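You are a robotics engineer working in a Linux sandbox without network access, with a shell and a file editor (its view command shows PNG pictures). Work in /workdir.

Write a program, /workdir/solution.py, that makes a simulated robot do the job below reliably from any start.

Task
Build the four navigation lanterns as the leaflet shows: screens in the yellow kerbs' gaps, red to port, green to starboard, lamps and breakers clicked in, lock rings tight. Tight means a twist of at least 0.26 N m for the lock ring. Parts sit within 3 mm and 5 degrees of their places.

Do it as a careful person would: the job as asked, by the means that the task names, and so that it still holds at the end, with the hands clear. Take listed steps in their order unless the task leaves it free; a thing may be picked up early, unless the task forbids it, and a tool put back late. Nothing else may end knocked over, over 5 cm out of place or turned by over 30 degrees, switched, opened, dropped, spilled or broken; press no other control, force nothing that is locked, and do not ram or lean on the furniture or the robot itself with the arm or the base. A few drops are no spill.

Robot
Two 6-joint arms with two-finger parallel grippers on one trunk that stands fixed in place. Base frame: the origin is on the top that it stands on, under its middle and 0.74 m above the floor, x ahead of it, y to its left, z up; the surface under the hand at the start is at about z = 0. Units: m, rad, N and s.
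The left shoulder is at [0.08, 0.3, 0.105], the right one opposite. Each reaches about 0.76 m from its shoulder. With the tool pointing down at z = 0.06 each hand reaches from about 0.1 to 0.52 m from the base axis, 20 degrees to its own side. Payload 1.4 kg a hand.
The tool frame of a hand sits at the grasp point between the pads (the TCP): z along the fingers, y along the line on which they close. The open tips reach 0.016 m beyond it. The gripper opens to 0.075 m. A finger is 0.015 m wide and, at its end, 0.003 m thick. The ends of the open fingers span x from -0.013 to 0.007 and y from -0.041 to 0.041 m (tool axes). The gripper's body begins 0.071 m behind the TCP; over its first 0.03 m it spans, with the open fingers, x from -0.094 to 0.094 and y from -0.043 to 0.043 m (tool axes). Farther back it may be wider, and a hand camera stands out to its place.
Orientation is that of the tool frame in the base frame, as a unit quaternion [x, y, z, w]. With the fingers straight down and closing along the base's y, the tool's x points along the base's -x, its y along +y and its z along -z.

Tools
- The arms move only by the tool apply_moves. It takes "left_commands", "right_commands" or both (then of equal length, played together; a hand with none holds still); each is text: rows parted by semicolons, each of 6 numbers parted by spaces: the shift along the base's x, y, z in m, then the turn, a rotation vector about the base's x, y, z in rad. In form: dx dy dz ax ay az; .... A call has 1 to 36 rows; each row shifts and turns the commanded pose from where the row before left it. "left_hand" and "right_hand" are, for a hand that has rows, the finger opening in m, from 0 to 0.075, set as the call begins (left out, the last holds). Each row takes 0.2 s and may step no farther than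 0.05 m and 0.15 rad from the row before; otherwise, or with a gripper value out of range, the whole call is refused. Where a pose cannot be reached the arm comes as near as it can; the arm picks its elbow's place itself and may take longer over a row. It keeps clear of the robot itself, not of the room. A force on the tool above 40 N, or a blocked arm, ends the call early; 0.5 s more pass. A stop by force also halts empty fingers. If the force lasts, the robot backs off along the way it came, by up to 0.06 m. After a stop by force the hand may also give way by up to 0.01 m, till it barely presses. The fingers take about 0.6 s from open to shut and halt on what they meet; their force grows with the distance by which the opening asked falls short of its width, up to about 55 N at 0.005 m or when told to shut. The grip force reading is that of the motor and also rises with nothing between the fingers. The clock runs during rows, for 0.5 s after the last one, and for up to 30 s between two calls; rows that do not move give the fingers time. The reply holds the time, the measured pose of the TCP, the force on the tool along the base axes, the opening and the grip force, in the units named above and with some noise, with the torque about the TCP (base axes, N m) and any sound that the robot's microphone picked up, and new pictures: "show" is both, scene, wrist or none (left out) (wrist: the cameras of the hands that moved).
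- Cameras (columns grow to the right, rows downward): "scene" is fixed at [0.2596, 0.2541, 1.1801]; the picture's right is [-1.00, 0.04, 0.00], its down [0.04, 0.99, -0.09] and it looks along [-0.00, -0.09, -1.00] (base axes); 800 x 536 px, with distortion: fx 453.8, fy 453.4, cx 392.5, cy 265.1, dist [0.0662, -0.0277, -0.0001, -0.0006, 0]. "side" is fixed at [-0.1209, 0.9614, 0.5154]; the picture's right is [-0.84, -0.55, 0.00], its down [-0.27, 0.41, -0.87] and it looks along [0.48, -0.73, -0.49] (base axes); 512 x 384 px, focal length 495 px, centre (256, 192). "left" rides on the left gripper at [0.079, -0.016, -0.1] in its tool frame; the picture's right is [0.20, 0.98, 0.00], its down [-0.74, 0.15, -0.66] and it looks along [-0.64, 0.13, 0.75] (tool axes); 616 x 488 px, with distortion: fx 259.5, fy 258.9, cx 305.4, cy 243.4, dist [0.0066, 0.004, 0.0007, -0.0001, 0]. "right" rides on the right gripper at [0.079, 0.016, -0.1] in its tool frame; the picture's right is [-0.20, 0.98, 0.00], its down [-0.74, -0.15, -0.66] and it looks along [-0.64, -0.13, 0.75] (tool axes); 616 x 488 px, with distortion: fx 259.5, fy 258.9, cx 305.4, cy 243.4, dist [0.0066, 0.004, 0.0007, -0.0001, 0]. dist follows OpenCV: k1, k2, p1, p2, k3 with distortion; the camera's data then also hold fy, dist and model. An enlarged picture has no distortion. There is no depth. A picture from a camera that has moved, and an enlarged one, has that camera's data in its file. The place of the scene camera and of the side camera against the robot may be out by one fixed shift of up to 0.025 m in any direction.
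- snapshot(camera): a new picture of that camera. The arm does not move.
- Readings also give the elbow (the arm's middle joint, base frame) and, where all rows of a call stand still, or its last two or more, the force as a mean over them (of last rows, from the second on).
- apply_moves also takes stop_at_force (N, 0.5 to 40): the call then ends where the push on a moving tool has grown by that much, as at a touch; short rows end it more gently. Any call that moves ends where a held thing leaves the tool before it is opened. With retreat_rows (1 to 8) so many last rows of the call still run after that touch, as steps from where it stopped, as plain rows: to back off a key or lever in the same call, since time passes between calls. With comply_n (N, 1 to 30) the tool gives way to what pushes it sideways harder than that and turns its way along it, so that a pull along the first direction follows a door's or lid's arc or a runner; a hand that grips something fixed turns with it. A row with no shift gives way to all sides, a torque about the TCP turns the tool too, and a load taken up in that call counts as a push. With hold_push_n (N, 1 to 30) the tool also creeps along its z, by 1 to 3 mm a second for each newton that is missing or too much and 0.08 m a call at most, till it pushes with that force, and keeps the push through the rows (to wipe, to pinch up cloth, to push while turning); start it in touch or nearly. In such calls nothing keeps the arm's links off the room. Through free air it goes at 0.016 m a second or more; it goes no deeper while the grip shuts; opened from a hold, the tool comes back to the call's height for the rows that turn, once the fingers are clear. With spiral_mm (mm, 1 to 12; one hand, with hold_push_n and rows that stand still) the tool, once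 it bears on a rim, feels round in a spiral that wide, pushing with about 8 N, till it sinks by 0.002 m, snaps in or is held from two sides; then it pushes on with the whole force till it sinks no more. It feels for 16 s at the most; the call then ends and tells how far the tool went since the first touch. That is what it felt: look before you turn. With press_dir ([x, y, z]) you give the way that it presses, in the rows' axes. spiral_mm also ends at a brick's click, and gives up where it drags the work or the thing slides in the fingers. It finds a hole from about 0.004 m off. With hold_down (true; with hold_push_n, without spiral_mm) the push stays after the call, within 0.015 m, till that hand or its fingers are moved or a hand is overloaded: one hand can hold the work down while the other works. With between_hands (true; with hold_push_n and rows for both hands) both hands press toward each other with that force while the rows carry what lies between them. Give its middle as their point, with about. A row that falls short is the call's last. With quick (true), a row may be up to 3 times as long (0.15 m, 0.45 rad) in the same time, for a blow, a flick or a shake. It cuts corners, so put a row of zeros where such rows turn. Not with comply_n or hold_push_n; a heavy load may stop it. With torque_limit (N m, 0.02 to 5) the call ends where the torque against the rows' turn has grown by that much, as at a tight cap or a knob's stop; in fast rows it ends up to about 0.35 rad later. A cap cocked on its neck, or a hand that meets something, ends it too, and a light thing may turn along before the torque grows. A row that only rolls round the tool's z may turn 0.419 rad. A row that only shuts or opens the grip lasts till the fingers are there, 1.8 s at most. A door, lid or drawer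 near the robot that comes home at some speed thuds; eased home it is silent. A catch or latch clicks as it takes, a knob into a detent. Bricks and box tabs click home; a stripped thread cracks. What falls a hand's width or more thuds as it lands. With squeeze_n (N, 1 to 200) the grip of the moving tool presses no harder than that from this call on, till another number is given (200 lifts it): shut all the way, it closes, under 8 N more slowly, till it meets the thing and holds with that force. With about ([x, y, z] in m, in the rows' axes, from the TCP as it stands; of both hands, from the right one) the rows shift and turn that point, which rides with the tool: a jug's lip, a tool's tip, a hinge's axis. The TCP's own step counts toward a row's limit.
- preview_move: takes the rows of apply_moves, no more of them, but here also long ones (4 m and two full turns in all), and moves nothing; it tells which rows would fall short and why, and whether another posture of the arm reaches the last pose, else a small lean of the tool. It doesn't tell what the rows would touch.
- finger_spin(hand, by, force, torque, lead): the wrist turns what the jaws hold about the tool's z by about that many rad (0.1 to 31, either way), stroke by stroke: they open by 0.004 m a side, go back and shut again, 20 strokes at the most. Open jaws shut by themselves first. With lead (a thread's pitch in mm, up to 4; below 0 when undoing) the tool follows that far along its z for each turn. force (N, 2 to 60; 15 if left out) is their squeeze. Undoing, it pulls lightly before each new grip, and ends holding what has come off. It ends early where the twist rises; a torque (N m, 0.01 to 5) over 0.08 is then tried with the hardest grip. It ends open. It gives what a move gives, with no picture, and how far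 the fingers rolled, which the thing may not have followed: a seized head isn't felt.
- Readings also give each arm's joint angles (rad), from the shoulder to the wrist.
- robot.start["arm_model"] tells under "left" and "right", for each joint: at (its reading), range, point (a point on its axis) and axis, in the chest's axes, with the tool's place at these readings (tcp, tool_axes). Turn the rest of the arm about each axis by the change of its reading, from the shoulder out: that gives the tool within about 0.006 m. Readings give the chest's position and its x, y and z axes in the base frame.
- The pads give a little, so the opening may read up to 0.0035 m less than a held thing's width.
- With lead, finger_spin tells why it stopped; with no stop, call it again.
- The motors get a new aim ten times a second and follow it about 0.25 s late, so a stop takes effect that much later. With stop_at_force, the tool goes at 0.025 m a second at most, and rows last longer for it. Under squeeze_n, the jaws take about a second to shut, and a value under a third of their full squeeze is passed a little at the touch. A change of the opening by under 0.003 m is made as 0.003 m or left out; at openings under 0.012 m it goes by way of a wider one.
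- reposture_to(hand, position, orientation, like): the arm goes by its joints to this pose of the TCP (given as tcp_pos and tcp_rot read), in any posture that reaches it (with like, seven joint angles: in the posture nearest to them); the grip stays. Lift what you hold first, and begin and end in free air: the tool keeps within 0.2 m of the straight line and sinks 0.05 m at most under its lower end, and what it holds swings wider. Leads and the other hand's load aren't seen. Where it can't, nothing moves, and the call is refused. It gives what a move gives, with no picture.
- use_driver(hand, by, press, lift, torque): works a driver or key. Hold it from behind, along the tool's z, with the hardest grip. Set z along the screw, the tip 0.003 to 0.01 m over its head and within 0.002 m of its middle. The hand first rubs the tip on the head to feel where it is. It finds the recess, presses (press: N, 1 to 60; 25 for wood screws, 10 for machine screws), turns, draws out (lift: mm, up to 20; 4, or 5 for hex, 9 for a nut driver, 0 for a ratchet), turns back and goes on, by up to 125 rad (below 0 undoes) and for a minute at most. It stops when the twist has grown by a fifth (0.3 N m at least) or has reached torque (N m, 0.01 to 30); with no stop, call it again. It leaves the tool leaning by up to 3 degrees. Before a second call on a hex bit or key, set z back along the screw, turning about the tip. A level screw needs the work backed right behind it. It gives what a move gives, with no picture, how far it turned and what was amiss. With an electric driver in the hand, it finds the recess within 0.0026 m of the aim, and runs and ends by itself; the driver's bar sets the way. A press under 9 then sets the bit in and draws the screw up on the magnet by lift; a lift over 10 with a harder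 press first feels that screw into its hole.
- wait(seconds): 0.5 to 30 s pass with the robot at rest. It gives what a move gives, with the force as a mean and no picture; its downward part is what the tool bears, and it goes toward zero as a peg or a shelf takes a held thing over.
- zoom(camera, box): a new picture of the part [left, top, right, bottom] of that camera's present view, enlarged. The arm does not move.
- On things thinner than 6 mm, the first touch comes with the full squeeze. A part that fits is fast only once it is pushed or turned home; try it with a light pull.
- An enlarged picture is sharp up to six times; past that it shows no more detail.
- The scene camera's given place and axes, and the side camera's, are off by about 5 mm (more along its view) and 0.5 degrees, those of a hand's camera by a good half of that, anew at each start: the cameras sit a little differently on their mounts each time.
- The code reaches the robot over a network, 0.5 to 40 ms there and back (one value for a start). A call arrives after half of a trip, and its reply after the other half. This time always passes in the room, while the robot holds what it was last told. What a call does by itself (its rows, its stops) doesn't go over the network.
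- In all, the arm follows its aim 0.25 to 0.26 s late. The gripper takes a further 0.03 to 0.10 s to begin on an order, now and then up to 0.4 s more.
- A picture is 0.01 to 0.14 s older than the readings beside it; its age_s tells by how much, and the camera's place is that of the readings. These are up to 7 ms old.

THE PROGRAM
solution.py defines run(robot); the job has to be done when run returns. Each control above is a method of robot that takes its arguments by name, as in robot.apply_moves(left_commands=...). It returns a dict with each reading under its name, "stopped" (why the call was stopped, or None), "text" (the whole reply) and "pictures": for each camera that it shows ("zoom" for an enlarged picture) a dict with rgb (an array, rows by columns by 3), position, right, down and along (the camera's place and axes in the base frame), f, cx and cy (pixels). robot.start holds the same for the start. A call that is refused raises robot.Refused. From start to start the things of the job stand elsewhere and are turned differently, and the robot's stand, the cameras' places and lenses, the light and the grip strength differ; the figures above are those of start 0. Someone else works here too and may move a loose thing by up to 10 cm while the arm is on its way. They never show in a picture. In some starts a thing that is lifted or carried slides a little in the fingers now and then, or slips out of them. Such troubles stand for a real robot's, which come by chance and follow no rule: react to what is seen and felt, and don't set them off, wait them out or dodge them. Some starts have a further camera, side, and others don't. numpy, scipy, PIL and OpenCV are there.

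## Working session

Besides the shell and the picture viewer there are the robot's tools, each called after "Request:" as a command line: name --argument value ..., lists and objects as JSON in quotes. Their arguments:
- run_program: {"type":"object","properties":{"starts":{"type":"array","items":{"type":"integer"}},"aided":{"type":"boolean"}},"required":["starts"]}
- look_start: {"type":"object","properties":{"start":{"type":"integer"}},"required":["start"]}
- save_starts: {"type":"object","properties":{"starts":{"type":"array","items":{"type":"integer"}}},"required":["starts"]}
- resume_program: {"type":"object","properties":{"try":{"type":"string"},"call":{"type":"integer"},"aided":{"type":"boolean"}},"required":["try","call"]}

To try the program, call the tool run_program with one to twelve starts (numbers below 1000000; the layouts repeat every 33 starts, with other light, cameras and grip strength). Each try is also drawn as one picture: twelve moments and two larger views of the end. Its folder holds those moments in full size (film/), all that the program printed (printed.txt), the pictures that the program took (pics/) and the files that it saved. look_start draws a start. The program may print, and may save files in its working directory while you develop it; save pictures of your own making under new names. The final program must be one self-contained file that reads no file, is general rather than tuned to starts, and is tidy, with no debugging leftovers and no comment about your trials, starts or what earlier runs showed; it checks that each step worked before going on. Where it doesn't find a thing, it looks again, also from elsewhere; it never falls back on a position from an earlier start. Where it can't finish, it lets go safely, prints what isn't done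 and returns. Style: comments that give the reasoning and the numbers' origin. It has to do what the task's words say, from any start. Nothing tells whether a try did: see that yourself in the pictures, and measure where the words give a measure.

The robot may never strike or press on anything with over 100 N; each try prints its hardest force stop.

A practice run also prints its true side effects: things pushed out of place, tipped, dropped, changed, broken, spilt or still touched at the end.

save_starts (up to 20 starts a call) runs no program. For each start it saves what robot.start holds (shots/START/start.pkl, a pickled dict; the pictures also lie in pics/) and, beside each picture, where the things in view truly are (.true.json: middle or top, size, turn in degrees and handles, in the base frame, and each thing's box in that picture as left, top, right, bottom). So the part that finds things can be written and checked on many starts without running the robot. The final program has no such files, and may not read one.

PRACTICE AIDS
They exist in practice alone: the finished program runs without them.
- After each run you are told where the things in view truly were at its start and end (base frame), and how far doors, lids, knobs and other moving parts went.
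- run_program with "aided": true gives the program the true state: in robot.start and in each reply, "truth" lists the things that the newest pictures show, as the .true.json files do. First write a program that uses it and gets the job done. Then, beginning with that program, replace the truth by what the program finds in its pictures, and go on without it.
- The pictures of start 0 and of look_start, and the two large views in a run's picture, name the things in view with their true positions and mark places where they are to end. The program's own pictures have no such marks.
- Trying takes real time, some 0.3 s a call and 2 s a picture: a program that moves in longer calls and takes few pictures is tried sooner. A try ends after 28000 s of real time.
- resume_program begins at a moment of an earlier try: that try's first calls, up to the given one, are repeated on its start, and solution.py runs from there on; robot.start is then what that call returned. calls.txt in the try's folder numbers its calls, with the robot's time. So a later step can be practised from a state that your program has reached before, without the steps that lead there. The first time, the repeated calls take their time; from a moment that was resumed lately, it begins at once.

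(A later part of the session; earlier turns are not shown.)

```bash
cd /workdir && ls && wc -l src/* && cat src/a_base.py src/b_vision.py
```

```text
ba.py
barfit.py
bars.pkl
build.py
common.py
dev.py
e1.py
e2.py
e3.py
e4.py
e5.py
e6.py
ed.py
errm.py
exp.py
fake.py
kin.py
lib0.py
montage.py
pics
runs
shots
solution.py
src
src_016
start0
t1.py
t10.py
t11.py
t12.py
t13.py
t14.py
t15.py
t16.py
t17.py
t18.py
t19.py
t2.py
t20.py
t21.py
t22.py
t23.py
t24.py
t25.py
t25b.py
t26.py
t27.py
t28.py
t29.py
t3.py
t30.py
t31.py
t4.py
t5.py
t6.py
t7.py
t8.py
t9.py
tmp
x0.py
x1.py
x2.py
x3.py
x4.py
x5.py
x6.py
   192 src/a_base.py
   343 src/b_vision.py
   124 src/c_models.py
   285 src/d_arm.py
   322 src/e_plan.py
   198 src/f_bench.py
   338 src/g_survey.py
   205 src/h_hands.py
   312 src/i_job.py
  2319 total
"""Builds the four navigation lanterns in the leaflet's order: lamps, screens, lenses, lock rings, breakers.

The arms' readings are some millimetres and degrees off, and the fits leave under a millimetre of play. So every
pose comes from fitting a wire model to the edges in a picture: the scene camera finds the bar and the parts,
views of the bar calibrate each arm, and before each fit the hand's camera sees the held part and its seat together.

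Poses are 4 x 4 matrices, in metres. The world frame is the base frame as the scene camera sees it, with z = 0 on
the bench.
"""
import itertools

import cv2
import numpy as np
from scipy.optimize import least_squares
from scipy.spatial.transform import Rotation

MM = 1e-3
DEG = np.pi / 180
UP = np.array([0.0, 0.0, 1.0])


class Trouble(Exception):
    """A step did not work; the caller may look again and repeat it."""


class NoWay(Trouble):
    """A move was not begun."""


class Stopped(Trouble):
    """A move ended early."""


# ------------------------------------------------------------------------------------------------------- poses

def shift(x=0.0, y=0.0, z=0.0):
    T = np.eye(4)
    T[:3, 3] = x, y, z
    return T


def turn(axis, angle):
    """A turn about the x (0), y (1) or z (2) axis; an array of angles gives an array of turns."""
    T = np.zeros(np.shape(angle) + (4, 4))
    i, j = (axis + 1) % 3, (axis + 2) % 3
    T[..., axis, axis] = T[..., 3, 3] = 1
    T[..., i, i] = T[..., j, j] = np.cos(angle)
    T[..., j, i] = np.sin(angle)
    T[..., i, j] = -T[..., j, i]
    return T


def pose_of(six):
    """The pose with a shift six[:3] and a rotation vector six[3:]."""
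    T = shift(*six[:3])
    T[:3, :3] = cv2.Rodrigues(np.array(six[3:], float))[0]
    return T


def six_of(T):
    return np.r_[T[:3, 3], Rotation.from_matrix(T[:3, :3]).as_rotvec()]


def inv(T):
    return np.linalg.inv(T)


def carry(T, points):
    """Points given in the frame T, in the outer frame; an array of frames carries them once each."""
    points = np.asarray(points)
    return points @ np.swapaxes(T[..., :3, :3], -1, -2) + (T[..., None, :3, 3] if points.ndim > 1 else T[..., :3, 3])


def step_between(A, B):
    """Shift and rotation vector, along the outer axes, that take pose A to pose B."""
    return np.r_[B[:3, 3] - A[:3, 3], Rotation.from_matrix(B[:3, :3] @ A[:3, :3].T).as_rotvec()]


def stepped(T, six):
    S = pose_of(np.r_[0, 0, 0, six[3:]]) @ T
    S[..., :3, 3] = T[..., :3, 3] + six[:3]
    return S


def raised(T, height):
    return shift(z=height) @ T


def line_between(A, B, pace):
    """Poses from A (left out) to B, `pace` metres apart; a turn counts by its arc 0.15 m from the axis."""
    step = step_between(A, B)
    count = 1 + int(max(np.linalg.norm(step[:3]), 0.15 * np.linalg.norm(step[3:])) / pace)
    return [stepped(A, step * (k + 1) / count) for k in range(count)]


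def unit(v):
    return v / np.maximum(np.linalg.norm(v, axis=-1, keepdims=True), 1e-12)


def wrap(angle):
    return (angle + np.pi) % (2 * np.pi) - np.pi


def heading_of(v):
    return np.arctan2(v[..., 1], v[..., 0])


def lean_of(T):
    """The angle between a pose's z axis and the vertical."""
    return np.arccos(np.clip(T[..., 2, 2], -1, 1))


# -------------------------------------------------------------------------------------------------- kinematics
# Both arms are the same chain (lengths and limits from robot.start["arm_model"]): yaw, three parallel pitch
# joints, a sideways tilt and a roll. The TCP lies 44 mm beside the roll axis. All functions also take arrays.

FOOT = {'left': np.array([0.06, 0.3, 0.0]), 'right': np.array([0.06, -0.3, 0.0])}
SHOULDER_OUT, SHOULDER_UP = 0.02, 0.105
UPPER_ARM, FOREARM, FOREARM_BEND, WRIST_LINK = 0.264, np.hypot(0.245, 0.06), np.arctan2(0.06, 0.245), 0.074
WRIST_IN_TOOL = np.array([-0.044, 0.0, -0.1662])
JOINT_LOW = np.array([-2.583, -1.536, 0.035, -1.536, -1.536, -2.059]) + 0.033  # the joints stop short of their ranges
JOINT_HIGH = np.array([2.583, 2.059, 3.054, 1.536, 1.536, 2.059]) - 0.033
DOWN = np.diag([-1.0, 1.0, -1.0, 1.0])


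def pitch_of(q):
    return q[..., 1:4].sum(axis=-1) - np.pi


def link_points(q):
    """Shoulder, elbow, wrist pitch joint and wrist centre, from the arm's foot."""
    upper, fore, pitch = q[..., 1], q[..., 1] + q[..., 2] - np.pi / 2 - FOREARM_BEND, pitch_of(q)
    out = np.stack([SHOULDER_OUT + 0 * upper, UPPER_ARM * np.sin(upper), FOREARM * np.cos(fore),
                    -WRIST_LINK * np.sin(pitch)], axis=-1).cumsum(axis=-1)
    up = np.stack([SHOULDER_UP + 0 * upper, UPPER_ARM * np.cos(upper), -FOREARM * np.sin(fore),
                   -WRIST_LINK * np.cos(pitch)], axis=-1).cumsum(axis=-1)
    return np.stack([out * np.cos(q[..., :1]), out * np.sin(q[..., :1]), up], axis=-1)


def forward(q):
    """The tool's pose from the arm's foot."""
    T = turn(2, q[..., 0]) @ turn(1, pitch_of(q)) @ turn(0, q[..., 4]) @ turn(2, q[..., 5]) @ DOWN
    T[..., :3, 3] = link_points(q)[..., 3, :] - T[..., :3, :3] @ WRIST_IN_TOOL
    return T


def arm_plane_joints(out, up, pitch):
    """The three pitch joints, elbow up, for a wrist centre at (out, up); NaN where the arm is too short."""
    out, up = out - SHOULDER_OUT + WRIST_LINK * np.sin(pitch), up - SHOULDER_UP + WRIST_LINK * np.cos(pitch)
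    span = np.hypot(out, up)
    span = np.where((span > 0.03) & (span < UPPER_ARM + FOREARM), span, np.nan)
    shoulder = np.arctan2(out, up) - np.arccos((UPPER_ARM ** 2 + span ** 2 - FOREARM ** 2) / (2 * UPPER_ARM * span))
    elbow = np.pi + FOREARM_BEND - np.arccos((UPPER_ARM ** 2 + FOREARM ** 2 - span ** 2) / (2 * UPPER_ARM * FOREARM))
    return shoulder, elbow, pitch + np.pi - shoulder - elbow


def inverse(T):
    """The joint angles for a tool pose from the arm's foot."""
    wrist = carry(T, WRIST_IN_TOOL)
    yaw = heading_of(wrist)
    M = turn(2, -yaw) @ T @ DOWN
    pitch, roll = np.arctan2(M[..., 0, 2], M[..., 2, 2]), np.arctan2(M[..., 1, 0], M[..., 1, 1])
    in_plane = arm_plane_joints(np.hypot(wrist[..., 0], wrist[..., 1]), wrist[..., 2], pitch)
    return np.stack([yaw, *in_plane, -np.arcsin(np.clip(M[..., 1, 2], -1, 1)), roll], axis=-1)


def slack_of(q):
    """How far (rad) a posture is from the nearest joint limit and from a stretched elbow; below 0 if beyond."""
    slack = np.minimum(q - JOINT_LOW, JOINT_HIGH - q).min(axis=-1)
    return np.nan_to_num(np.minimum(slack, (q[..., 2] - FOREARM_BEND - 0.3) / 3), nan=-1.0)


def sag_levers(q):
    """How far (m, level) the weight beyond each joint hangs out from it; the links sag in proportion."""
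    in_plane = q * [0, 1, 1, 1, 1, 1]
    shoulder, elbow, knuckle, _ = np.moveaxis(link_points(in_plane)[..., 0], -1, 0)
    out, aside, _ = np.moveaxis(carry(forward(in_plane), [-0.035, 0.0, -0.11]), -1, 0)
    return np.stack([0 * out, knuckle - shoulder, out - elbow, out - knuckle, -aside * np.cos(pitch_of(q)), 0 * out],
                    axis=-1)


def joint_distance(a, b):
    """A measure (rad) of how far the tool turns and travels between two postures."""
    change = b - a
    return max(np.linalg.norm([change[0], change[1:4].sum(), change[4], change[5]]), 1.5 * np.abs(change[:3]).max())


def joint_path(postures, pace):
    """Postures about `pace` apart along straight lines through the given ones."""
    legs = [np.linspace(a, b, 2 + int(joint_distance(a, b) / pace))[1:] for a, b in zip(postures, postures[1:])]
    return np.vstack([postures[0], *legs])


# -------------------------------------------------------------------------------------------------- wire models

def segment(a, b, spacing):
    a, b = np.array(a, float), np.array(b, float)
    count = max(2, int(np.linalg.norm(b - a) / spacing))
    share = (np.arange(count)[:, None] + 1) / (count + 1)
    return a + (b - a) * share, np.tile(unit(b - a), (count, 1))


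def arc(radius, z, spacing, first=0.0, last=2 * np.pi):
    count = max(3, int(radius * (last - first) / spacing))
    a = first + (last - first) * (np.arange(count) + 0.5) / count
    return np.c_[radius * np.cos(a), radius * np.sin(a), np.full(count, z)], np.c_[-np.sin(a), np.cos(a), 0 * a]


def rectangle(x0, x1, y0, y1, z, spacing):
    corners = [(x0, y0, z), (x1, y0, z), (x1, y1, z), (x0, y1, z)]
    return joined([segment(corners[i], corners[(i + 1) % 4], spacing) for i in range(4)])


def joined(edges):
    return tuple(np.concatenate(column) for column in zip(*edges))


class Tube:
    """A tube round the z axis (sizes in mm), or the piece of one within `half` degrees of the x axis."""

    def __init__(self, inner, outer, bottom, top, half=180.0, rims='bt'):
        self.inner, self.outer, self.bottom, self.top = inner * MM, outer * MM, bottom * MM, top * MM
        self.half, self.rims = half * DEG, rims

    def contains(self, P, margin):
        r = np.hypot(P[..., 0], P[..., 1])
        inside = (r < self.outer + margin) & (P[..., 2] > self.bottom - margin) & (P[..., 2] < self.top + margin)
        if self.inner:
            inside &= r > self.inner - margin
        if self.half < np.pi:
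            inside &= np.abs(np.arctan2(P[..., 1], P[..., 0])) < self.half + margin / self.outer
        return inside

    def edges(self, eye, spacing):
        radii = [self.outer, self.inner] if self.inner else [self.outer]
        heights = [z for z, rim in ((self.bottom, 'b'), (self.top, 't')) if rim in self.rims]
        found = [arc(r, z, spacing, -self.half, self.half) for r in radii for z in heights]
        uprights = []
        if np.hypot(eye[0], eye[1]) > self.outer:
            spread = np.arccos(self.outer / np.hypot(eye[0], eye[1]))
            uprights = [(self.outer, a) for a in wrap(heading_of(eye) + np.array([-spread, spread]))
                        if abs(a) <= self.half]
        if self.half < np.pi:
            uprights += list(itertools.product(radii, (-self.half, self.half)))
            for a, z in itertools.product((-self.half, self.half), heights):
                found.append(segment(*[(r * np.cos(a), r * np.sin(a), z) for r in radii], spacing))
        for r, a in uprights:
            found.append(segment(*[(r * np.cos(a), r * np.sin(a), z) for z in (self.bottom, self.top)], spacing))
        return found

    def hull(self):
        return np.vstack([arc(self.outer, z, self.outer / 3, -self.half, self.half)[0]
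                          for z in (self.bottom, self.top)])

    def pieces(self):
        """Convex pieces that make up the solid, each given by its corners."""
        if not self.inner:
            return self.hull()[None]
        cuts = np.linspace(-self.half, self.half, 2 + int(self.half / (12 * DEG)))
        return np.array([[(r * np.cos(a), r * np.sin(a), z) for a in pair for r in (self.inner, self.outer)
                          for z in (self.bottom, self.top)] for pair in zip(cuts, cuts[1:])])


class Block:
    """A box centred on the z axis, its edges rounded off (sizes in mm)."""

    def __init__(self, depth, width, bottom, top, rounding=0.0):
        self.x, self.y, self.bottom, self.top = depth / 2 * MM, width / 2 * MM, bottom * MM, top * MM
        self.middle = np.array([0, 0, self.bottom + self.top]) / 2
        self.rounding = rounding * MM
        self.core = np.array([self.x, self.y, (self.top - self.bottom) / 2]) - self.rounding

    def contains(self, P, margin):
        beyond = np.abs(P - self.middle) - self.core
        depth = np.linalg.norm(np.maximum(beyond, 0), axis=-1) + np.minimum(beyond.max(axis=-1), 0)
        return depth < self.rounding + margin

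    def edges(self, eye, spacing):
        found = []
        for along, signs in itertools.product(np.eye(3), itertools.product((-1, 1), repeat=2)):
            corner = np.insert(signs, along.argmax(), 0)
            at = self.middle + corner * self.core
            grazing = unit(np.cross(along, eye - at))  # an outline runs where the line of sight grazes the rounding
            outward = next((n for n in (grazing, -grazing) if (n * corner >= 0).all()), unit(corner))
            found.append(segment(*(at + self.rounding * outward + end * along * self.core for end in (-1, 1)), spacing))
        return found

    def hull(self):
        return np.array(list(itertools.product((-self.x, self.x), (-self.y, self.y), (self.bottom, self.top))))

    def pieces(self):
        return self.hull()[None]


def sight_lines(P, eye, reach):
    """Points along the lines of sight from P toward the eye, closest together near P."""
    steps = np.linspace(0.15, 1, 24) ** 2 * reach
    return P[:, None] + unit(eye - P)[:, None] * steps[None, :, None]


class Shape:
    """A rigid thing made of tubes and blocks. Its origin is the middle of its underside, z is its axis."""

    def __init__(self, *solids):
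        self.solids = solids
        self.hull = np.vstack([solid.hull() for solid in solids])
        self.height = self.hull[:, 2].max()
        self.middle = (self.hull.min(axis=0) + self.hull.max(axis=0)) / 2
        self.radius = np.hypot(self.hull[:, 0], self.hull[:, 1]).max()

    def contains(self, P, margin):
        return np.any([solid.contains(P, margin) for solid in self.solids], axis=0)

    def wires(self, eye):
        """Points and tangents of the edges seen from `eye`, and the colour step across them (None: any)."""
        P, T = joined([edge for solid in self.solids for edge in solid.edges(eye, 1.6 * MM)])
        seen = ~self.contains(sight_lines(P, eye, 0.06), -0.15 * MM).any(axis=1)
        return P[seen], T[seen], None


# ----------------------------------------------------------------------------------------------------- pictures

class View:
    """One picture with its camera's pose (x right, y down, z along the view)."""

    def __init__(self, picture, camera='scene'):
        self.camera, self.rgb = camera, np.asarray(picture['rgb'])
        self.size = np.array(self.rgb.shape[1::-1])
        self.pose = shift(*picture['position'])
        axes = np.array([picture['right'], picture['down'], picture['along']]).T
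        self.pose[:3, :3] = Rotation.from_matrix(axes).as_matrix()
        self.focal = np.array([picture['f'], picture.get('fy') or picture['f']])
        self.centre = np.array([picture['cx'], picture['cy']]) - 0.5  # cx, cy count from the picture's corner
        self.dist = picture.get('dist')
        self.covered = np.zeros(self.rgb.shape[:2], np.uint8)
        self._smooth = {}

    def pixels(self):
        return np.stack(np.meshgrid(*map(np.arange, self.size)), axis=-1)

    def project(self, P):
        C = (np.asarray(P) - self.pose[:3, 3]) @ self.pose[:3, :3]
        depth = np.maximum(C[..., 2], 1e-3)
        x, y = np.clip(C[..., 0] / depth, -50, 50), np.clip(C[..., 1] / depth, -50, 50)
        if self.dist is not None:
            k1, k2, p1, p2, k3 = self.dist
            r2 = np.minimum(x * x + y * y, 2.5)  # the polynomial holds only as far out as the picture's corners
            gain = 1 + r2 * (k1 + r2 * (k2 + r2 * k3))
            x, y = (x * gain + 2 * p1 * x * y + p2 * (r2 + 2 * x * x),
                    y * gain + 2 * p2 * x * y + p1 * (r2 + 2 * y * y))
        return np.stack([x, y], axis=-1) * self.focal + self.centre

    def on_level(self, pixels, z=0.0):
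        """Where some pixels' lines of sight meet a level; distortion is left out, as only whole scene views have much."""
        rays = np.insert((pixels - self.centre) / self.focal, 2, 1, axis=-1) @ self.pose[:3, :3].T
        return self.pose[:3, 3] + rays * (z - self.pose[2, 3]) / np.minimum(rays[..., 2:], -1e-3)

    def shows(self, pixels, border=3):
        inside = ((pixels > border) & (pixels < self.size - 1 - border)).all(axis=-1)
        at = np.clip(np.round(pixels), 0, self.size - 1).astype(int)
        return inside & (self.covered[at[..., 1], at[..., 0]] == 0)

    def cover(self, points, margin=2):
        """Marks the outline of a convex thing as hiding whatever lies behind it."""
        outline = cv2.convexHull(np.round(self.project(points)).astype(np.int32))
        cv2.fillConvexPoly(self.covered, outline, 1)
        cv2.polylines(self.covered, [outline], True, 1, 2 * margin)

    def cover_balls(self, centres, radius):
        """Marks the convex thing that some balls of one radius span, as far as it lies ahead of the camera."""
        ball = radius * unit(np.array([p for p in itertools.product((-1, 0, 1), repeat=3) if any(p)]))
        points = (np.array(centres)[:, None] + ball).reshape(-1, 3)
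        ahead = carry(inv(self.pose), points)[:, 2] > 0.02
        if ahead.any():
            self.cover(points[ahead], 1)

    def enlarged(self, power):
        """The same view with `power` times the pixels each way and without distortion."""
        large = View({'rgb': np.zeros((*self.size[::-1] * power, 3), np.uint8), 'position': self.pose[:3, 3],
                      **dict(zip(('right', 'down', 'along'), self.pose[:3, :3].T)), 'f': self.focal[0] * power,
                      'cx': (self.centre[0] + 0.5) * power, 'cy': (self.centre[1] + 0.5) * power})
        rays = (self.pixels() - self.centre) / self.focal[0]
        source = self.project(carry(self.pose, np.insert(rays, 2, 1, axis=-1))).astype(np.float32)
        large.rgb = self.sample(cv2.resize(source, tuple(large.size)), 0.3).astype(np.uint8)
        return large

    def paste(self, piece):
        """Pastes in an enlarged picture from the same camera, brought to this one's exposure; gives its place."""
        scale = self.focal / piece.focal
        M = np.c_[np.diag(scale), self.centre - scale * piece.centre]
        inside = cv2.warpAffine(np.ones(piece.rgb.shape[:2], np.uint8), M, tuple(self.size), flags=cv2.INTER_NEAREST) > 0
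        colours = cv2.warpAffine(piece.rgb, M, tuple(self.size), borderMode=cv2.BORDER_REPLICATE)[inside]
        gain = np.median((self.rgb[inside] + 1.0) / (colours + 1.0), axis=0)
        self.rgb[inside] = np.minimum(colours * gain, 255)
        return inside

    def smooth(self, blur):
        if blur not in self._smooth:
            self._smooth[blur] = cv2.GaussianBlur(self.rgb.astype(np.float32), (0, 0), blur)
        return self._smooth[blur]

    def sample(self, pixels, blur=1.0):
        """Colours at a two-dimensional array of pixel places."""
        pixels = pixels.astype(np.float32)
        return cv2.remap(self.smooth(blur), pixels[..., 0], pixels[..., 1], cv2.INTER_LINEAR,
                         borderMode=cv2.BORDER_REPLICATE)

    def scale_at(self, point):
        """Pixels to the metre at a point."""
        return self.focal[0] / max((point - self.pose[:3, 3]) @ self.pose[:3, 2], 0.02)


def outline_in(view, shape, T, hidden=None):
    """A shape's visible edge points: in its own frame, as pixels, their normals in the picture, colour steps."""
    P, tangents, steps = shape.wires(carry(inv(T), view.pose[:3, 3]))
    W = carry(T, P)
    pixels = view.project(W)
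    along = unit(view.project(carry(T, P + 1e-4 * tangents)) - pixels)
    keep = view.shows(pixels)
    if hidden is not None and keep.any():
        keep[keep] = ~hidden(sight_lines(W[keep], view.pose[:3, 3], 0.09)).any(axis=1)
    return P[keep], pixels[keep], np.c_[along[:, 1], -along[:, 0]][keep], None if steps is None else steps[keep]


def edge_strength(change, steps):
    """How strongly a colour change looks like the edge; rows of `change` belong to rows of `steps`."""
    if steps is None:
        return np.linalg.norm(change, axis=-1)
    return (change * steps[:, None]).sum(axis=-1)


def nearest_edges(view, pixels, normals, steps, reach):
    """For each point, how far along its normal the best edge lies (pixels) and how strong that is."""
    offsets = np.arange(-np.ceil(reach) - 1, np.ceil(reach) + 1.1, 0.5)
    colours = view.sample(pixels[:, None] + normals[:, None] * offsets[None, :, None], 1.0)
    strength = edge_strength(colours[:, 2:] - colours[:, :-2], steps)
    before, here, after = strength[:, :-2], strength[:, 1:-1], strength[:, 2:]
    offsets = offsets[2:-2]
    # A weak edge where the model expects one counts for as much as a strong one at the end of the search.
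    merit = np.where((here >= before) & (here >= after), np.maximum(here, 0), 0) ** 0.5 / (1 + (offsets / reach) ** 2)
    best = merit.argmax(axis=1)
    row = np.arange(len(pixels))
    a, b, c = before[row, best], here[row, best], after[row, best]
    found = merit[row, best] > 0
    return offsets[best] + found * 0.25 * (a - c) / np.minimum(a - 2 * b + c, -1e-6), np.where(found, b, 0)


class Fit:
    """A fitted pose, the share of the model's edges found in the pictures, and how well each axis is known."""

    def __init__(self, pose, support, count=0, information=None):
        self.pose, self.support, self.count, self.information = pose, support, count, information


def fit_pose(views, shape, start, frame, sigma, reaches, hidden=None, expected=None):
    """Moves a shape from `start` until its edges lie on the pictures' edges.

    The pose is expected within `sigma` (three shifts, three turns, along and about the axes of `frame`) of
    `expected`. `reaches` are the search distances of the successive passes in metres at the shape.
    """
    expected = start if expected is None else expected
    local = inv(frame) @ expected
    x = six_of(inv(frame) @ start @ inv(local))
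    stiffness = np.diag(np.asarray(sigma, float) ** -2)
    support, count, information = 0.0, 0, np.zeros((6, 6))
    for reach in reaches:
        T = frame @ pose_of(x) @ local
        rows, gaps, weights, widths, limits = [], [], [], [], []
        for view in views:
            P, pixels, normals, steps = outline_in(view, shape, T, hidden)
            if len(P) < 5:
                continue
            W = carry(T, P)
            scale = view.scale_at(np.median(W, axis=0))
            span = float(np.clip(reach * scale, 2.0, 40.0))
            gap, strength = nearest_edges(view, pixels, normals, steps, span)
            moves = [frame @ pose_of(x + 1e-5 * axis) @ local for axis in np.eye(6)]
            rows.append(np.array([((view.project(carry(M, P)) - pixels) * normals).sum(axis=1) / 1e-5
                                  for M in moves]).T)
            gaps.append(gap)
            weights.append(np.clip((strength - 1.5) / 5, 0, 1))  # grain alone gives steps of about 1.5 grey levels
            widths.append(np.full(len(P), max(span / 4, 0.5)))
            limits.append(np.full(len(P), max(0.3 * MM * scale, 1.2)))
        if not rows:
            return Fit(T, 0.0, 0, information)
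        J, gap, weight, width = (np.concatenate(column) for column in (rows, gaps, weights, widths))
        dx = np.zeros(6)
        for _ in range(6):
            # Neighbouring points err alike, so each counts as if it were good to 1.5 pixels only.
            w = weight / (1 + ((gap - J @ dx) / width) ** 2) / 1.5 ** 2
            information = J.T * w @ J
            dx = np.linalg.solve(information + stiffness, J.T * w @ gap - stiffness @ x)
        x = x + dx
        count = len(gap)
        support = float(np.mean(np.minimum(2 * weight, 1) * (np.abs(gap - J @ dx) < np.concatenate(limits))))
    return Fit(frame @ pose_of(x) @ local, support, count, information)


def shift_scores(view, shape, T, span, hidden=None):
    """Slides a shape's outline over the picture by up to `span` pixels; gives the shifts and how well each fits."""
    P, pixels, normals, steps = outline_in(view, shape, T, hidden)
    if len(P) < 10:
        return np.zeros((1, 2)), np.zeros(1)
    stride = float(np.clip(np.round(span / 10), 1, 3))
    pick = np.linspace(0, len(P) - 1, min(len(P), 160 if span < 50 else 400)).astype(int)
    pixels, normals, steps = pixels[pick], normals[pick], None if steps is None else steps[pick]
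    line = np.arange(-int(span / stride), int(span / stride) + 1) * stride
    slides = np.array([s for s in itertools.product(line, line) if np.hypot(*s) <= span + 1])
    at = pixels[:, None] + slides[None]
    across = normals[:, None] * stride
    strength = edge_strength(view.sample(at + across, stride) - view.sample(at - across, stride), steps)
    return slides, (strength / (np.abs(strength) + 15)).mean(axis=0)  # saturates: many edges beat a few bright ones


def best_shift(view, shape, T, reach, hidden=None):
    """The best score and pixel shift of a shape's outline within `reach` (m)."""
    slides, scores = shift_scores(view, shape, T, min(reach * view.scale_at(T[:3, 3]), 100), hidden)
    return float(scores.max()), slides[scores.argmax()]


def likely_shifts(view, shape, T, span, count):
    """The best few pixel shifts of a shape's outline that lie well apart."""
    slides, scores = shift_scores(view, shape, T, span)
    for _ in range(count):
        best = slides[scores.argmax()]
        scores[np.linalg.norm(slides - best, axis=1) < span / 5] = -np.inf
        yield best


def slid(view, T, pixels, point, level=True):
    """The pose T shifted so that `point` moves by `pixels` in the picture: level, or else square to the view."""
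    axes = np.eye(3)[:2] if level else view.pose[:3, :2].T
    J = np.array([view.project(point + 1e-3 * axis) - view.project(point) for axis in axes]).T / 1e-3
    return shift(*(np.linalg.solve(J, pixels) @ axes)) @ T
```

```bash
cd /workdir && cat src/c_models.py src/d_arm.py
```

```text
# ------------------------------------------------------------------------------------------- the bar and its parts
# Sizes in mm, measured with these same edge fits from many sides. The bar's frame lies on the bench midway between
# the lanterns: x points away from the labels, y toward port.

BOARD_TOP, FOOT_TOP, NECK_TOP, COLLAR_TOP, HOLDER_TOP = 18 * MM, 25.7 * MM, 35.8 * MM, 41.2 * MM, 29.9 * MM
BOARD = (-89 * MM, 39 * MM, -184 * MM, 184 * MM)
STATION_Y = np.array([135, 45, -45, -135]) * MM  # port, masthead, stern, starboard
HOLDER_X = -56 * MM
# Each yellow kerb's middle and half width; a screen stands opposite, with 4 degrees of play at either end.
KERBS = np.array([(56.25, 52.1), (0, 108.2), (180, 63.2), (-56.25, 52.1)]) * DEG

LAMP = Shape(Tube(0, 7.5, 0, 16.4, rims='b'), Tube(0, 8.95, 16.4, 40.9), Tube(0, 7.9, 40.9, 42, rims='t'))
WIDE_SCREEN, MEDIUM_SCREEN, NARROW_SCREEN = (Shape(Tube(12.9, 16.85, 0, 36, half)) for half in (123.7, 112.5, 67.5))
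LENS = Shape(Tube(0, 24.1, 0, 2.6), Tube(0, 21, 2.6, 47.9, rims='t'), Tube(0, 19, 47.9, 50, rims='t'))
RING = Shape(Tube(26.2, 28.85, 0, 11, rims='b'), Tube(21.8, 28.85, 11, 14.2, rims='t'))
BREAKER = Shape(Block(3, 15, 0, 9.5), Block(8.1, 20, 8.7, 34.1, rounding=1.1))


class Bar:
    """The bar's edges, each with the colour step from outside to inside, and the parts that stand on it."""

    PALE, YELLOW, BLACK = np.array([0, 0.6, 0.8]), np.array([0.45, 0.35, -0.82]), np.array([-0.9, 0.1, 0.4])
    BRIGHT, BROWN = np.full(3, 0.577), np.array([0, -0.8, -0.6])
    ANY, FAR, NEAR = 0, 1, -1  # a top rim is an outline only on its far side, a bottom rim on its near side

    def __init__(self):
        edges = [(rectangle(*BOARD, BOARD_TOP, 8 * MM), self.BROWN, self.FAR)]
        for y, (middle, half) in zip(STATION_Y, KERBS):
            holder = (HOLDER_X - 9 * MM, HOLDER_X + 9 * MM, -15 * MM, 15 * MM)
            kerb = (middle - half, middle + half)
            for (P, T), step, side in (
                    (rectangle(-85.5 * MM, -70.4 * MM, -42 * MM, 42 * MM, BOARD_TOP, 3.5 * MM), self.PALE, self.ANY),
                    (arc(29.9 * MM, BOARD_TOP, 4 * MM), self.PALE, self.NEAR),
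                    (arc(29.9 * MM, FOOT_TOP, 4 * MM), self.PALE, self.FAR),
                    (arc(24.5 * MM, NECK_TOP, 5 * MM), self.BRIGHT, self.ANY),
                    (arc(8.25 * MM, COLLAR_TOP, 2.5 * MM), -self.BRIGHT, self.ANY),
                    (arc(12 * MM, COLLAR_TOP, 2.5 * MM, *kerb), -self.YELLOW, self.ANY),
                    (arc(17 * MM, COLLAR_TOP, 2.5 * MM, *kerb), self.YELLOW, self.FAR),
                    (rectangle(*holder, HOLDER_TOP, 3 * MM), self.BLACK, self.FAR),
                    (rectangle(*holder, BOARD_TOP, 3 * MM), self.BLACK, self.NEAR)):
                edges.append(((P + [0, y, 0], T), step, side))
        self.points, self.tangents = joined([edge for edge, _, _ in edges])
        self.steps = np.concatenate([np.tile(step, (len(edge[0]), 1)) for edge, step, _ in edges])
        self.sides = np.concatenate([np.full(len(edge[0]), side) for edge, _, side in edges])
        self.lantern = Shape(Tube(0, 29.9, 0, FOOT_TOP / MM), Tube(0, 24.5, 0, NECK_TOP / MM),
                             Tube(8.25, 12, 0, COLLAR_TOP / MM))
        self.holder = Block(18, 30, 0, HOLDER_TOP / MM)

    def contains(self, P, margin):
        """Whether points lie in a lantern's base or a breaker's holder."""
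        nearest = STATION_Y[np.clip(np.round((STATION_Y[0] - P[..., 1]) / 0.09), 0, 3).astype(int)]
        Q = P - nearest[..., None] * [0, 1, 0]
        return self.lantern.contains(Q, margin) | self.holder.contains(Q - [HOLDER_X, 0, 0], margin)

    def wires(self, eye):
        outward = np.c_[self.tangents[:, 1], -self.tangents[:, 0], np.zeros(len(self.points))]
        facing = (outward * unit(eye - self.points)).sum(axis=1)
        seen = (self.sides == self.ANY) | (self.sides * facing < -0.05)
        seen[seen] = ~self.contains(sight_lines(self.points[seen], eye, 0.04), -0.5 * MM).any(axis=1)
        return self.points[seen], self.tangents[seen], self.steps[seen]


# ---------------------------------------------------------------------------------------------------- the hand
# In the tool's frame. A finger is a wedge: its front edge runs straight at x = 7 mm, its tip is a 10 mm flat at
# z = 16 mm, and its back slopes up to the slide. Rows: z, x of the back, thickness (mm).

FINGER = np.array([(16, -3, 3), (-10, -22, 7), (-35, -44, 18), (-52, -75, 25), (-57, -94, 25), (-75, -94, 25)]) * MM
FINGER_FRONT = 7 * MM
PAD = np.array([2.0, 0.0, 12.0]) * MM  # the fingers toe in a little, so they grip here, close to the tips
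FULLY_OPEN = 0.075
SLIDE = np.array(list(itertools.product((-0.094, 0.01), (-0.043, 0.043), (-0.09, -0.062))))
CAMERA_CUBE = np.array([0.081, 0.0, -0.102])


def finger_pieces(opening):
    """The fingers and the slide as convex pieces, each given by its corners."""
    pieces = [SLIDE]
    for side, k in itertools.product((-1, 1), range(len(FINGER) - 1)):
        pieces.append(np.array([(x, side * (opening / 2 + y), z) for z, back, thick in FINGER[k:k + 2]
                                for x, y in ((FINGER_FRONT, 0), (FINGER_FRONT, thick), (back, 0), (back, thick / 2))]))
    return pieces


def in_fingers(P, opening, margin):
    """Whether points (tool frame) lie in a finger."""
    z, out = P[..., 2], np.abs(P[..., 1]) - opening / 2
    back, thick = (np.interp(-z, -FINGER[:, 0], FINGER[:, k]) for k in (1, 2))
    return ((z < FINGER[0, 0] + margin) & (P[..., 0] < FINGER_FRONT + margin) & (P[..., 0] > back - margin)
            & (out > -margin) & (out < thick + margin))


def hand_balls(side):
    """Balls that outline the shut hand: x, y, z, radius, and how far each moves in y as the opening grows."""
    balls = []
    for z in np.array([16, 8, 0, -10, -22, -35, -45, -57]) * MM:
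        back, thick = (np.interp(-z, -FINGER[:, 0], FINGER[:, k]) for k in (1, 2))
        for sign, x in itertools.product((-1, 1), np.linspace(back, FINGER_FRONT, 2 + int(-back / 0.02))):
            balls += [(x, 0, z, 0, sign / 2), (x, sign * thick, z, 0, sign / 2)]
    balls += [(x, y, -0.07, 0.01, 0) for x in np.linspace(-0.086, 0.002, 5) for y in (-0.035, -0.012, 0.012, 0.035)]
    balls += [(-0.044, 0, -0.11, 0.04, 0), (*WRIST_IN_TOOL, 0.06, 0)]
    camera = CAMERA_CUBE + [0, -0.016 if side == 'left' else 0.016, 0]
    balls += [(*(camera * [share, share, 1] - [0, 0, 0.008]), 0.008, 0) for share in (0.2, 0.45, 0.7)]
    balls = np.array(balls + [(*camera, 0.02, 0)])
    balls[:, 3] += 0.03 * np.linalg.norm(balls[:, :3] - PAD, axis=1)  # the outline is less sure far from the pads
    return balls


HAND_BALLS = {side: hand_balls(side) for side in FOOT}


class OpenFingertips:
    """The outline of the fully open fingers' ends, dark against whatever lies behind them."""

    def __init__(self):
        outline = np.array([(7, 51.9, -28), (7, 44.3, -10), (7, 40.3, 15.6), (7, 37.5, 16), (-3, 37.5, 15.2),
                            (-16, 38.6, -2)]) * MM
        one = joined([segment(a, b, (0.3 if i == 2 else 1.5) * MM)
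                      for i, (a, b) in enumerate(zip(outline, outline[1:]))])
        self.points, self.tangents = joined([one, (one[0] * [1, -1, 1], one[1] * [-1, 1, -1])])

    def wires(self, eye):
        return self.points, self.tangents, np.tile(-Bar.BRIGHT, (len(self.points), 1))


# ---------------------------------------------------------------------------------------------------- the arms

class Rig:
    """The robot and its latest readings."""

    def __init__(self, robot):
        self.robot, self.readings = robot, dict(robot.start)
        self.snapped = False  # whether the microphone has heard a part click home

    def call(self, control, **arguments):
        reply = getattr(self.robot, control)(**arguments)
        self.readings.update(reply)
        self.snapped |= any(line.startswith('heard') and 'snap' in line for line in reply['text'].splitlines())
        if DEBUG: heard(reply)
        return reply

    def picture(self, camera, box=None):
        if box is None:
            return View(self.call('snapshot', camera=camera)['pictures'][camera], camera)
        return View(self.call('zoom', camera=camera, box=[int(round(edge)) for edge in box])['pictures']['zoom'], camera)


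def zoom_box(view, points, least):
    """A box of the picture's own proportions round some points, at least 1/`least` of the picture wide."""
    pixels = view.project(points)
    low, high = pixels.min(axis=0), pixels.max(axis=0)
    size = view.size * np.clip(((high - low) / view.size).max() * 1.25, 1 / least, 1)
    corner = np.clip((low + high - size) / 2, 0, view.size - size)
    return np.r_[corner, corner + size]


FOLDED = np.array([-0.7, 2.3, 0.9, 0, 0])  # all joints but the first: the fingers 0.21 m out and 0.14 m up
UNFOLDED = np.array([0.25, 1.45, 1.15, 0, 0])  # 0.33 m out and as high, with the elbow ahead of the foot
JOINT_STIFFNESS = np.array([80, 80, 80, 40, 40, 15])  # N m/rad, from the motors' torques against their lags


class Arm:
    """One arm with a model of how its readings err. Poses handed in and out are true poses in the world."""

    # The model: joint offsets, sag (rad a metre of lever), the foot's pose, the camera's pose about the fingertips.
    OFFSETS, SAG, STAND, CAMERA = slice(0, 6), slice(6, 12), slice(12, 18), slice(18, 24)
    USUAL = np.r_[np.zeros(6), 0, 0.04, 0.03, 0.15, 0.15, 0, np.zeros(12)]
    SPREAD = np.r_[np.array([1, 1.5, 1.5, 3, 2, 2]) * DEG, 1e-4, 0.02, 0.03, 0.06, 0.06, 1e-4,
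                   [15 * MM] * 3, 0.4 * DEG, 0.4 * DEG, 1 * DEG, [0.3 * MM] * 3, [0.4 * DEG] * 3]
    TIPS = shift(z=0.016)
    ROW_SHIFT, ROW_TURN = 0.045, 0.14  # a little under what one row may step

    def __init__(self, rig, side):
        self.rig, self.side, self.other = rig, side, None
        self.errors = self.USUAL.copy()
        self.sightings = []  # read joint angles, and the camera's true pose at them
        self.rest = np.zeros(6)  # what the latest sighting adds to the model, till the arm travels on
        self.take_reading()
        self.aim = self.reading  # the commanded pose
        self.lead = np.zeros(6)  # how far the joints' aims have to lie beyond their goals, against friction
        self.opening = FULLY_OPEN
        self.held = None  # a Hold
        self.parked = self.turned_out(0.4)
        self.shunned = []  # tool poses that the robot refused, or at which a grip failed
        self.whole_view = View(rig.readings['pictures'][side])
        self.given_mount = inv(shift(*FOOT[side]) @ self.aim) @ self.whole_view.pose
        self.mount = self.given_mount

    def turned_out(self, angle, posture=FOLDED):
        return np.r_[angle * np.sign(FOOT[self.side][1]), posture]

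    def read(self, name):
        return self.rig.readings[f'{self.side}_{name}']

    def take_reading(self):
        """Notes the tool's pose from the arm's foot, as the motors tell it."""
        self.reading = shift(*(self.read('tcp_pos') - FOOT[self.side]))
        self.reading[:3, :3] = Rotation.from_quat(self.read('tcp_rot')).as_matrix()

    def joints(self):
        return inverse(self.reading)

    def stand(self, errors=None):
        return shift(*FOOT[self.side]) @ pose_of((self.errors if errors is None else errors)[self.STAND])

    def tool_at(self, q, errors=None):
        errors = self.errors if errors is None else errors
        return self.stand(errors) @ forward(q + errors[self.OFFSETS] + errors[self.SAG] * sag_levers(q))

    def camera_in_tool(self, errors=None):
        errors = self.errors if errors is None else errors
        return self.TIPS @ pose_of(errors[self.CAMERA]) @ inv(self.TIPS) @ self.mount

    def tool(self):
        return stepped(self.tool_at(self.joints()), self.rest)

    def joints_for(self, T):
        """The readings at which the tool truly has the pose T; NaN if the arm is too short."""
        true = inverse(inv(self.stand()) @ stepped(T, -self.rest))
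        q = true - self.errors[self.OFFSETS]
        for _ in range(2):
            q = true - self.errors[self.OFFSETS] - self.errors[self.SAG] * sag_levers(q)
        return q

    # ---- looking

    def look(self, points=None, most=4.0):
        """A picture from the hand: the whole view, or up to `most` times enlarged round some points."""
        box = None
        if points is not None:
            self.whole_view.pose = self.tool() @ self.camera_in_tool()
            box = zoom_box(self.whole_view, points, most)
        view = self.rig.picture(self.side, box)
        self.reading = shift(*-FOOT[self.side]) @ view.pose @ inv(self.given_mount)  # the arm may have crept on
        view.joints = self.joints()
        view.opening = self.read('gripper_width')
        self.place_view(view)
        return view

    def place_view(self, view):
        view.tool = stepped(self.tool_at(view.joints), self.rest)
        view.pose = view.tool @ self.camera_in_tool()

    def cover_hand(self, view, with_load=True):
        for piece in finger_pieces(view.opening):
            view.cover(carry(view.tool, piece), 3)
        if self.held and with_load:
            view.cover(carry(view.tool @ self.held.pose, self.held.shape.hull), 5)

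    def cover_body(self, view, q):
        """Marks the whole arm in some posture, and its foot plate, in another camera's view."""
        foot = self.stand()
        joints = [foot[:3, 3], *carry(foot, link_points(q))]
        for ends in zip(joints, joints[1:]):
            view.cover_balls(ends, 0.062)
        hand = carry(self.tool_at(q), HAND_BALLS[self.side][:, :3] + HAND_BALLS[self.side][:, 4:] * [0, self.opening, 0])
        view.cover_balls([*hand[:-4], *joints[-1] + 0.04 * np.r_[np.eye(3), -np.eye(3)]], 0.022)
        view.cover_balls(hand[-4:], 0.03)
        view.cover_balls(carry(foot, Block(72, 200, 0, 20).hull()), 0.012)

    def find_fingertips(self, views):
        """Corrects the camera's place on the hand from pictures of the open fingers."""
        tips = OpenFingertips()
        for view in views:
            view.pose, view.covered = self.mount, np.zeros_like(view.covered)
        _, pixels = max((best_shift(view, tips, np.eye(4), 9 * MM) for view in views), key=lambda found: found[0])
        fit = fit_pose(views, tips, slid(views[0], np.eye(4), pixels, PAD, level=False), self.TIPS,
                       [5 * MM] * 3 + [0.2 * DEG] * 3, np.array([3, 2, 1, 0.5, 0.5]) * MM, expected=np.eye(4))
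        if fit.support > 0.45:
            self.mount = inv(fit.pose) @ self.mount
        return fit.support > 0.45

    def learn(self, view, camera):
        """Refits the model with the camera's true pose at a picture."""
        self.sightings.append((view.joints, camera))
        ahead = shift(z=0.15)  # the bar is about this far from the camera; there the fits are good to 0.4 mm
        scale = np.r_[[0.4 * MM] * 3, [0.2 * DEG] * 3]

        def misfit(x):
            errors = self.USUAL + x * self.SPREAD
            eye = self.camera_in_tool(errors) @ ahead
            return np.concatenate([step_between(self.tool_at(q, errors) @ eye, seen @ ahead) / scale
                                   for q, seen in self.sightings] + [x])

        x = least_squares(misfit, (self.errors - self.USUAL) / self.SPREAD, loss='soft_l1', f_scale=2, max_nfev=8).x
        self.errors = self.USUAL + x * self.SPREAD
        self.take_sighting(view, camera)

    def take_sighting(self, view, camera):
        self.rest = step_between(self.tool_at(view.joints), camera @ inv(self.camera_in_tool()))
        self.place_view(view)

    # ---- moving

    def commands(self, rows):
        return {f'{self.side}_commands': ';'.join(' '.join(f'{value:.6f}' for value in row) for row in rows)}

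    def may_swing(self, goals):
        """Whether the robot, which keeps clear of itself by its own rules, would go through these postures."""
        path = joint_path([inverse(self.aim), *goals], 0.06)
        poses = forward(path[np.linspace(0, len(path) - 1, min(len(path), 37)).round().astype(int)])
        rows = [step_between(A, B) for A, B in zip(poses, poses[1:])]
        try:
            return 'fall short' not in self.rig.robot.preview_move(**self.commands(rows))['text']
        except self.rig.robot.Refused:
            return False

    def send(self, postures, pause=0, opening=None, **options):
        """Commands a path of postures, then `pause` rows at rest."""
        postures, rows = np.reshape(postures, (-1, 6)), []
        if np.isnan(postures).any():
            raise NoWay(f'the {self.side} arm does not reach that far')
        for aim in forward(np.clip(postures, JOINT_LOW - 0.015, JOINT_HIGH + 0.015)):
            step = step_between(self.aim, aim)
            count = 1 + int(max(np.linalg.norm(step[:3]) / self.ROW_SHIFT, np.linalg.norm(step[3:]) / self.ROW_TURN))
            rows += [step / count] * count
            self.aim = aim
        rows += [np.zeros(6)] * pause
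        if opening is not None:
            self.opening = options[f'{self.side}_hand'] = float(np.clip(opening, 0, FULLY_OPEN))
        for first in range(0, len(rows), 36):
            reply = self.rig.call('apply_moves', **self.commands(rows[first:first + 36]), **options)
            self.take_reading()
            if reply['stopped'] or 'out of reach' in reply['text']:
                self.aim, self.lead = self.reading, np.zeros(6)
                raise Stopped(f'the {self.side} arm stopped: {reply["stopped"] or "out of reach"}')

    def track_aim(self):
        """Corrects what is taken for the commanded pose by the reading of an arm at rest in free air.

        Rows are steps, and the robot drops what it can't reach of one. Friction accounts for a lag of up to 5 mm and
        0.7 degrees and averages out; the rest shows that the command has gone astray. Gives whether there is any.
        """
        lag, usual = step_between(self.aim, self.reading), np.repeat([5 * MM, 0.7 * DEG], 3)
        astray = lag - np.clip(lag, -usual, usual)
        if DEBUG and astray.any(): print('   lag', self.side, s6(lag))
        self.aim = stepped(self.aim, 0.2 * lag + 0.8 * astray)
        return bool((np.abs(astray) > usual / 2).any())

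    def follow(self, poses, **options):
        """One row, or more if it is far, to each pose."""
        self.send(self.joints_for(np.reshape(poses, (-1, 4, 4))) + self.lead, **options)

    def swing(self, goals, **options):
        """Goes straight in the joints' space through some sets of joint angles."""
        self.rest, self.lead = np.zeros(6), np.zeros(6)
        self.send(joint_path([inverse(self.aim), *goals], 0.13)[1:], pause=1, **options)
        if self.track_aim():
            self.send(goals[-1], pause=1)

    def learn_lag(self, q, share):
        self.lead = np.clip(self.lead + share * (q - self.joints()), -2.5 * DEG, 2.5 * DEG)

    def settle(self, T, tolerance, tries=4, **options):
        """Brings the tool to T in spite of friction and play, by always creeping up to it from the same side.

        That side is above, so the pitch joints lag just as they will on the way down from here.
        """
        q = self.joints_for(T)
        run_up = 2 * (q - self.joints_for(raised(T, -2.5 * MM))) + np.array([0.6, 0, 0, 0, 0.7, 1.0]) * DEG
        if not self.lead.any():  # friction holds a joint back by 0.2 degrees
            self.lead = -0.2 * DEG * np.clip(np.nan_to_num(run_up) / (0.5 * DEG), -1, 1)
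        for _ in range(tries):
            self.send([q + self.lead + share * run_up for share in (1, 1, 0.7, 0.45, 0.25, 0.1, 0, 0)], **options)
            miss = step_between(self.tool(), T)
            if np.hypot(*miss[:2]) < tolerance and abs(miss[2]) < 2 * tolerance:
                break
            self.learn_lag(q, 0.8)

    def descend(self, T, rise, **options):
        """Settles over T and goes straight down, once more correcting for the lag. Gives the height that is left."""
        over, near = raised(T, rise), raised(T, 12 * MM)
        self.follow(line_between(self.tool(), over, 0.02)[:-1], pause=0)
        self.settle(over, 1.5 * MM, tries=3, **options)
        self.follow(line_between(over, near, 8 * MM), pause=1)
        if self.height_over(near) < 4 * MM:  # friction doesn't hold the tool that far back; something else does
            self.learn_lag(self.joints_for(near), 1.0)
        if self.height_over(near) < 8 * MM:
            self.follow(line_between(near, T, 4 * MM), pause=1)
        return self.height_over(T)

    def lift(self, height):
        """Goes straight up, as far as the arm can; the joints' lag changes sides, which costs about 6 mm."""
        top = raised(self.tool(), height + 6 * MM)
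        for _ in range(2):
            way = [T for T in line_between(self.tool(), top, 0.01) if slack_of(self.joints_for(T)) > -0.01]
            self.follow(way, pause=1)
            if not way or self.height_over(way[-1]) > -12 * MM or not self.track_aim():
                break

    def height_over(self, T):
        return self.tool()[2, 3] - T[2, 3]

    def push(self, poses, forces):
        """Pushes with one force (N, a vector) after another from some poses: each joint is aimed off by its share."""
        q = self.joints_for(np.array(poses))
        levers = (forward(q[..., None, :] + 1e-5 * np.eye(6)) - forward(q)[..., None, :, :])[..., :3, 3] / 1e-5
        self.send(q + self.lead + (levers * np.array(forces)[:, None]).sum(axis=-1) / JOINT_STIFFNESS)

    def still_holds(self):
        """Whether the part is still between the fingers; if not, it is forgotten."""
        if self.held and self.read('gripper_width') < 0.6 * self.held.width:
            self.held = None
        return self.held is not None

    def set_fingers(self, opening, squeeze=None):
        options = {} if squeeze is None else {'squeeze_n': squeeze}
        self.send([], pause=3, opening=opening, **options)
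        return self.read('gripper_width')
```

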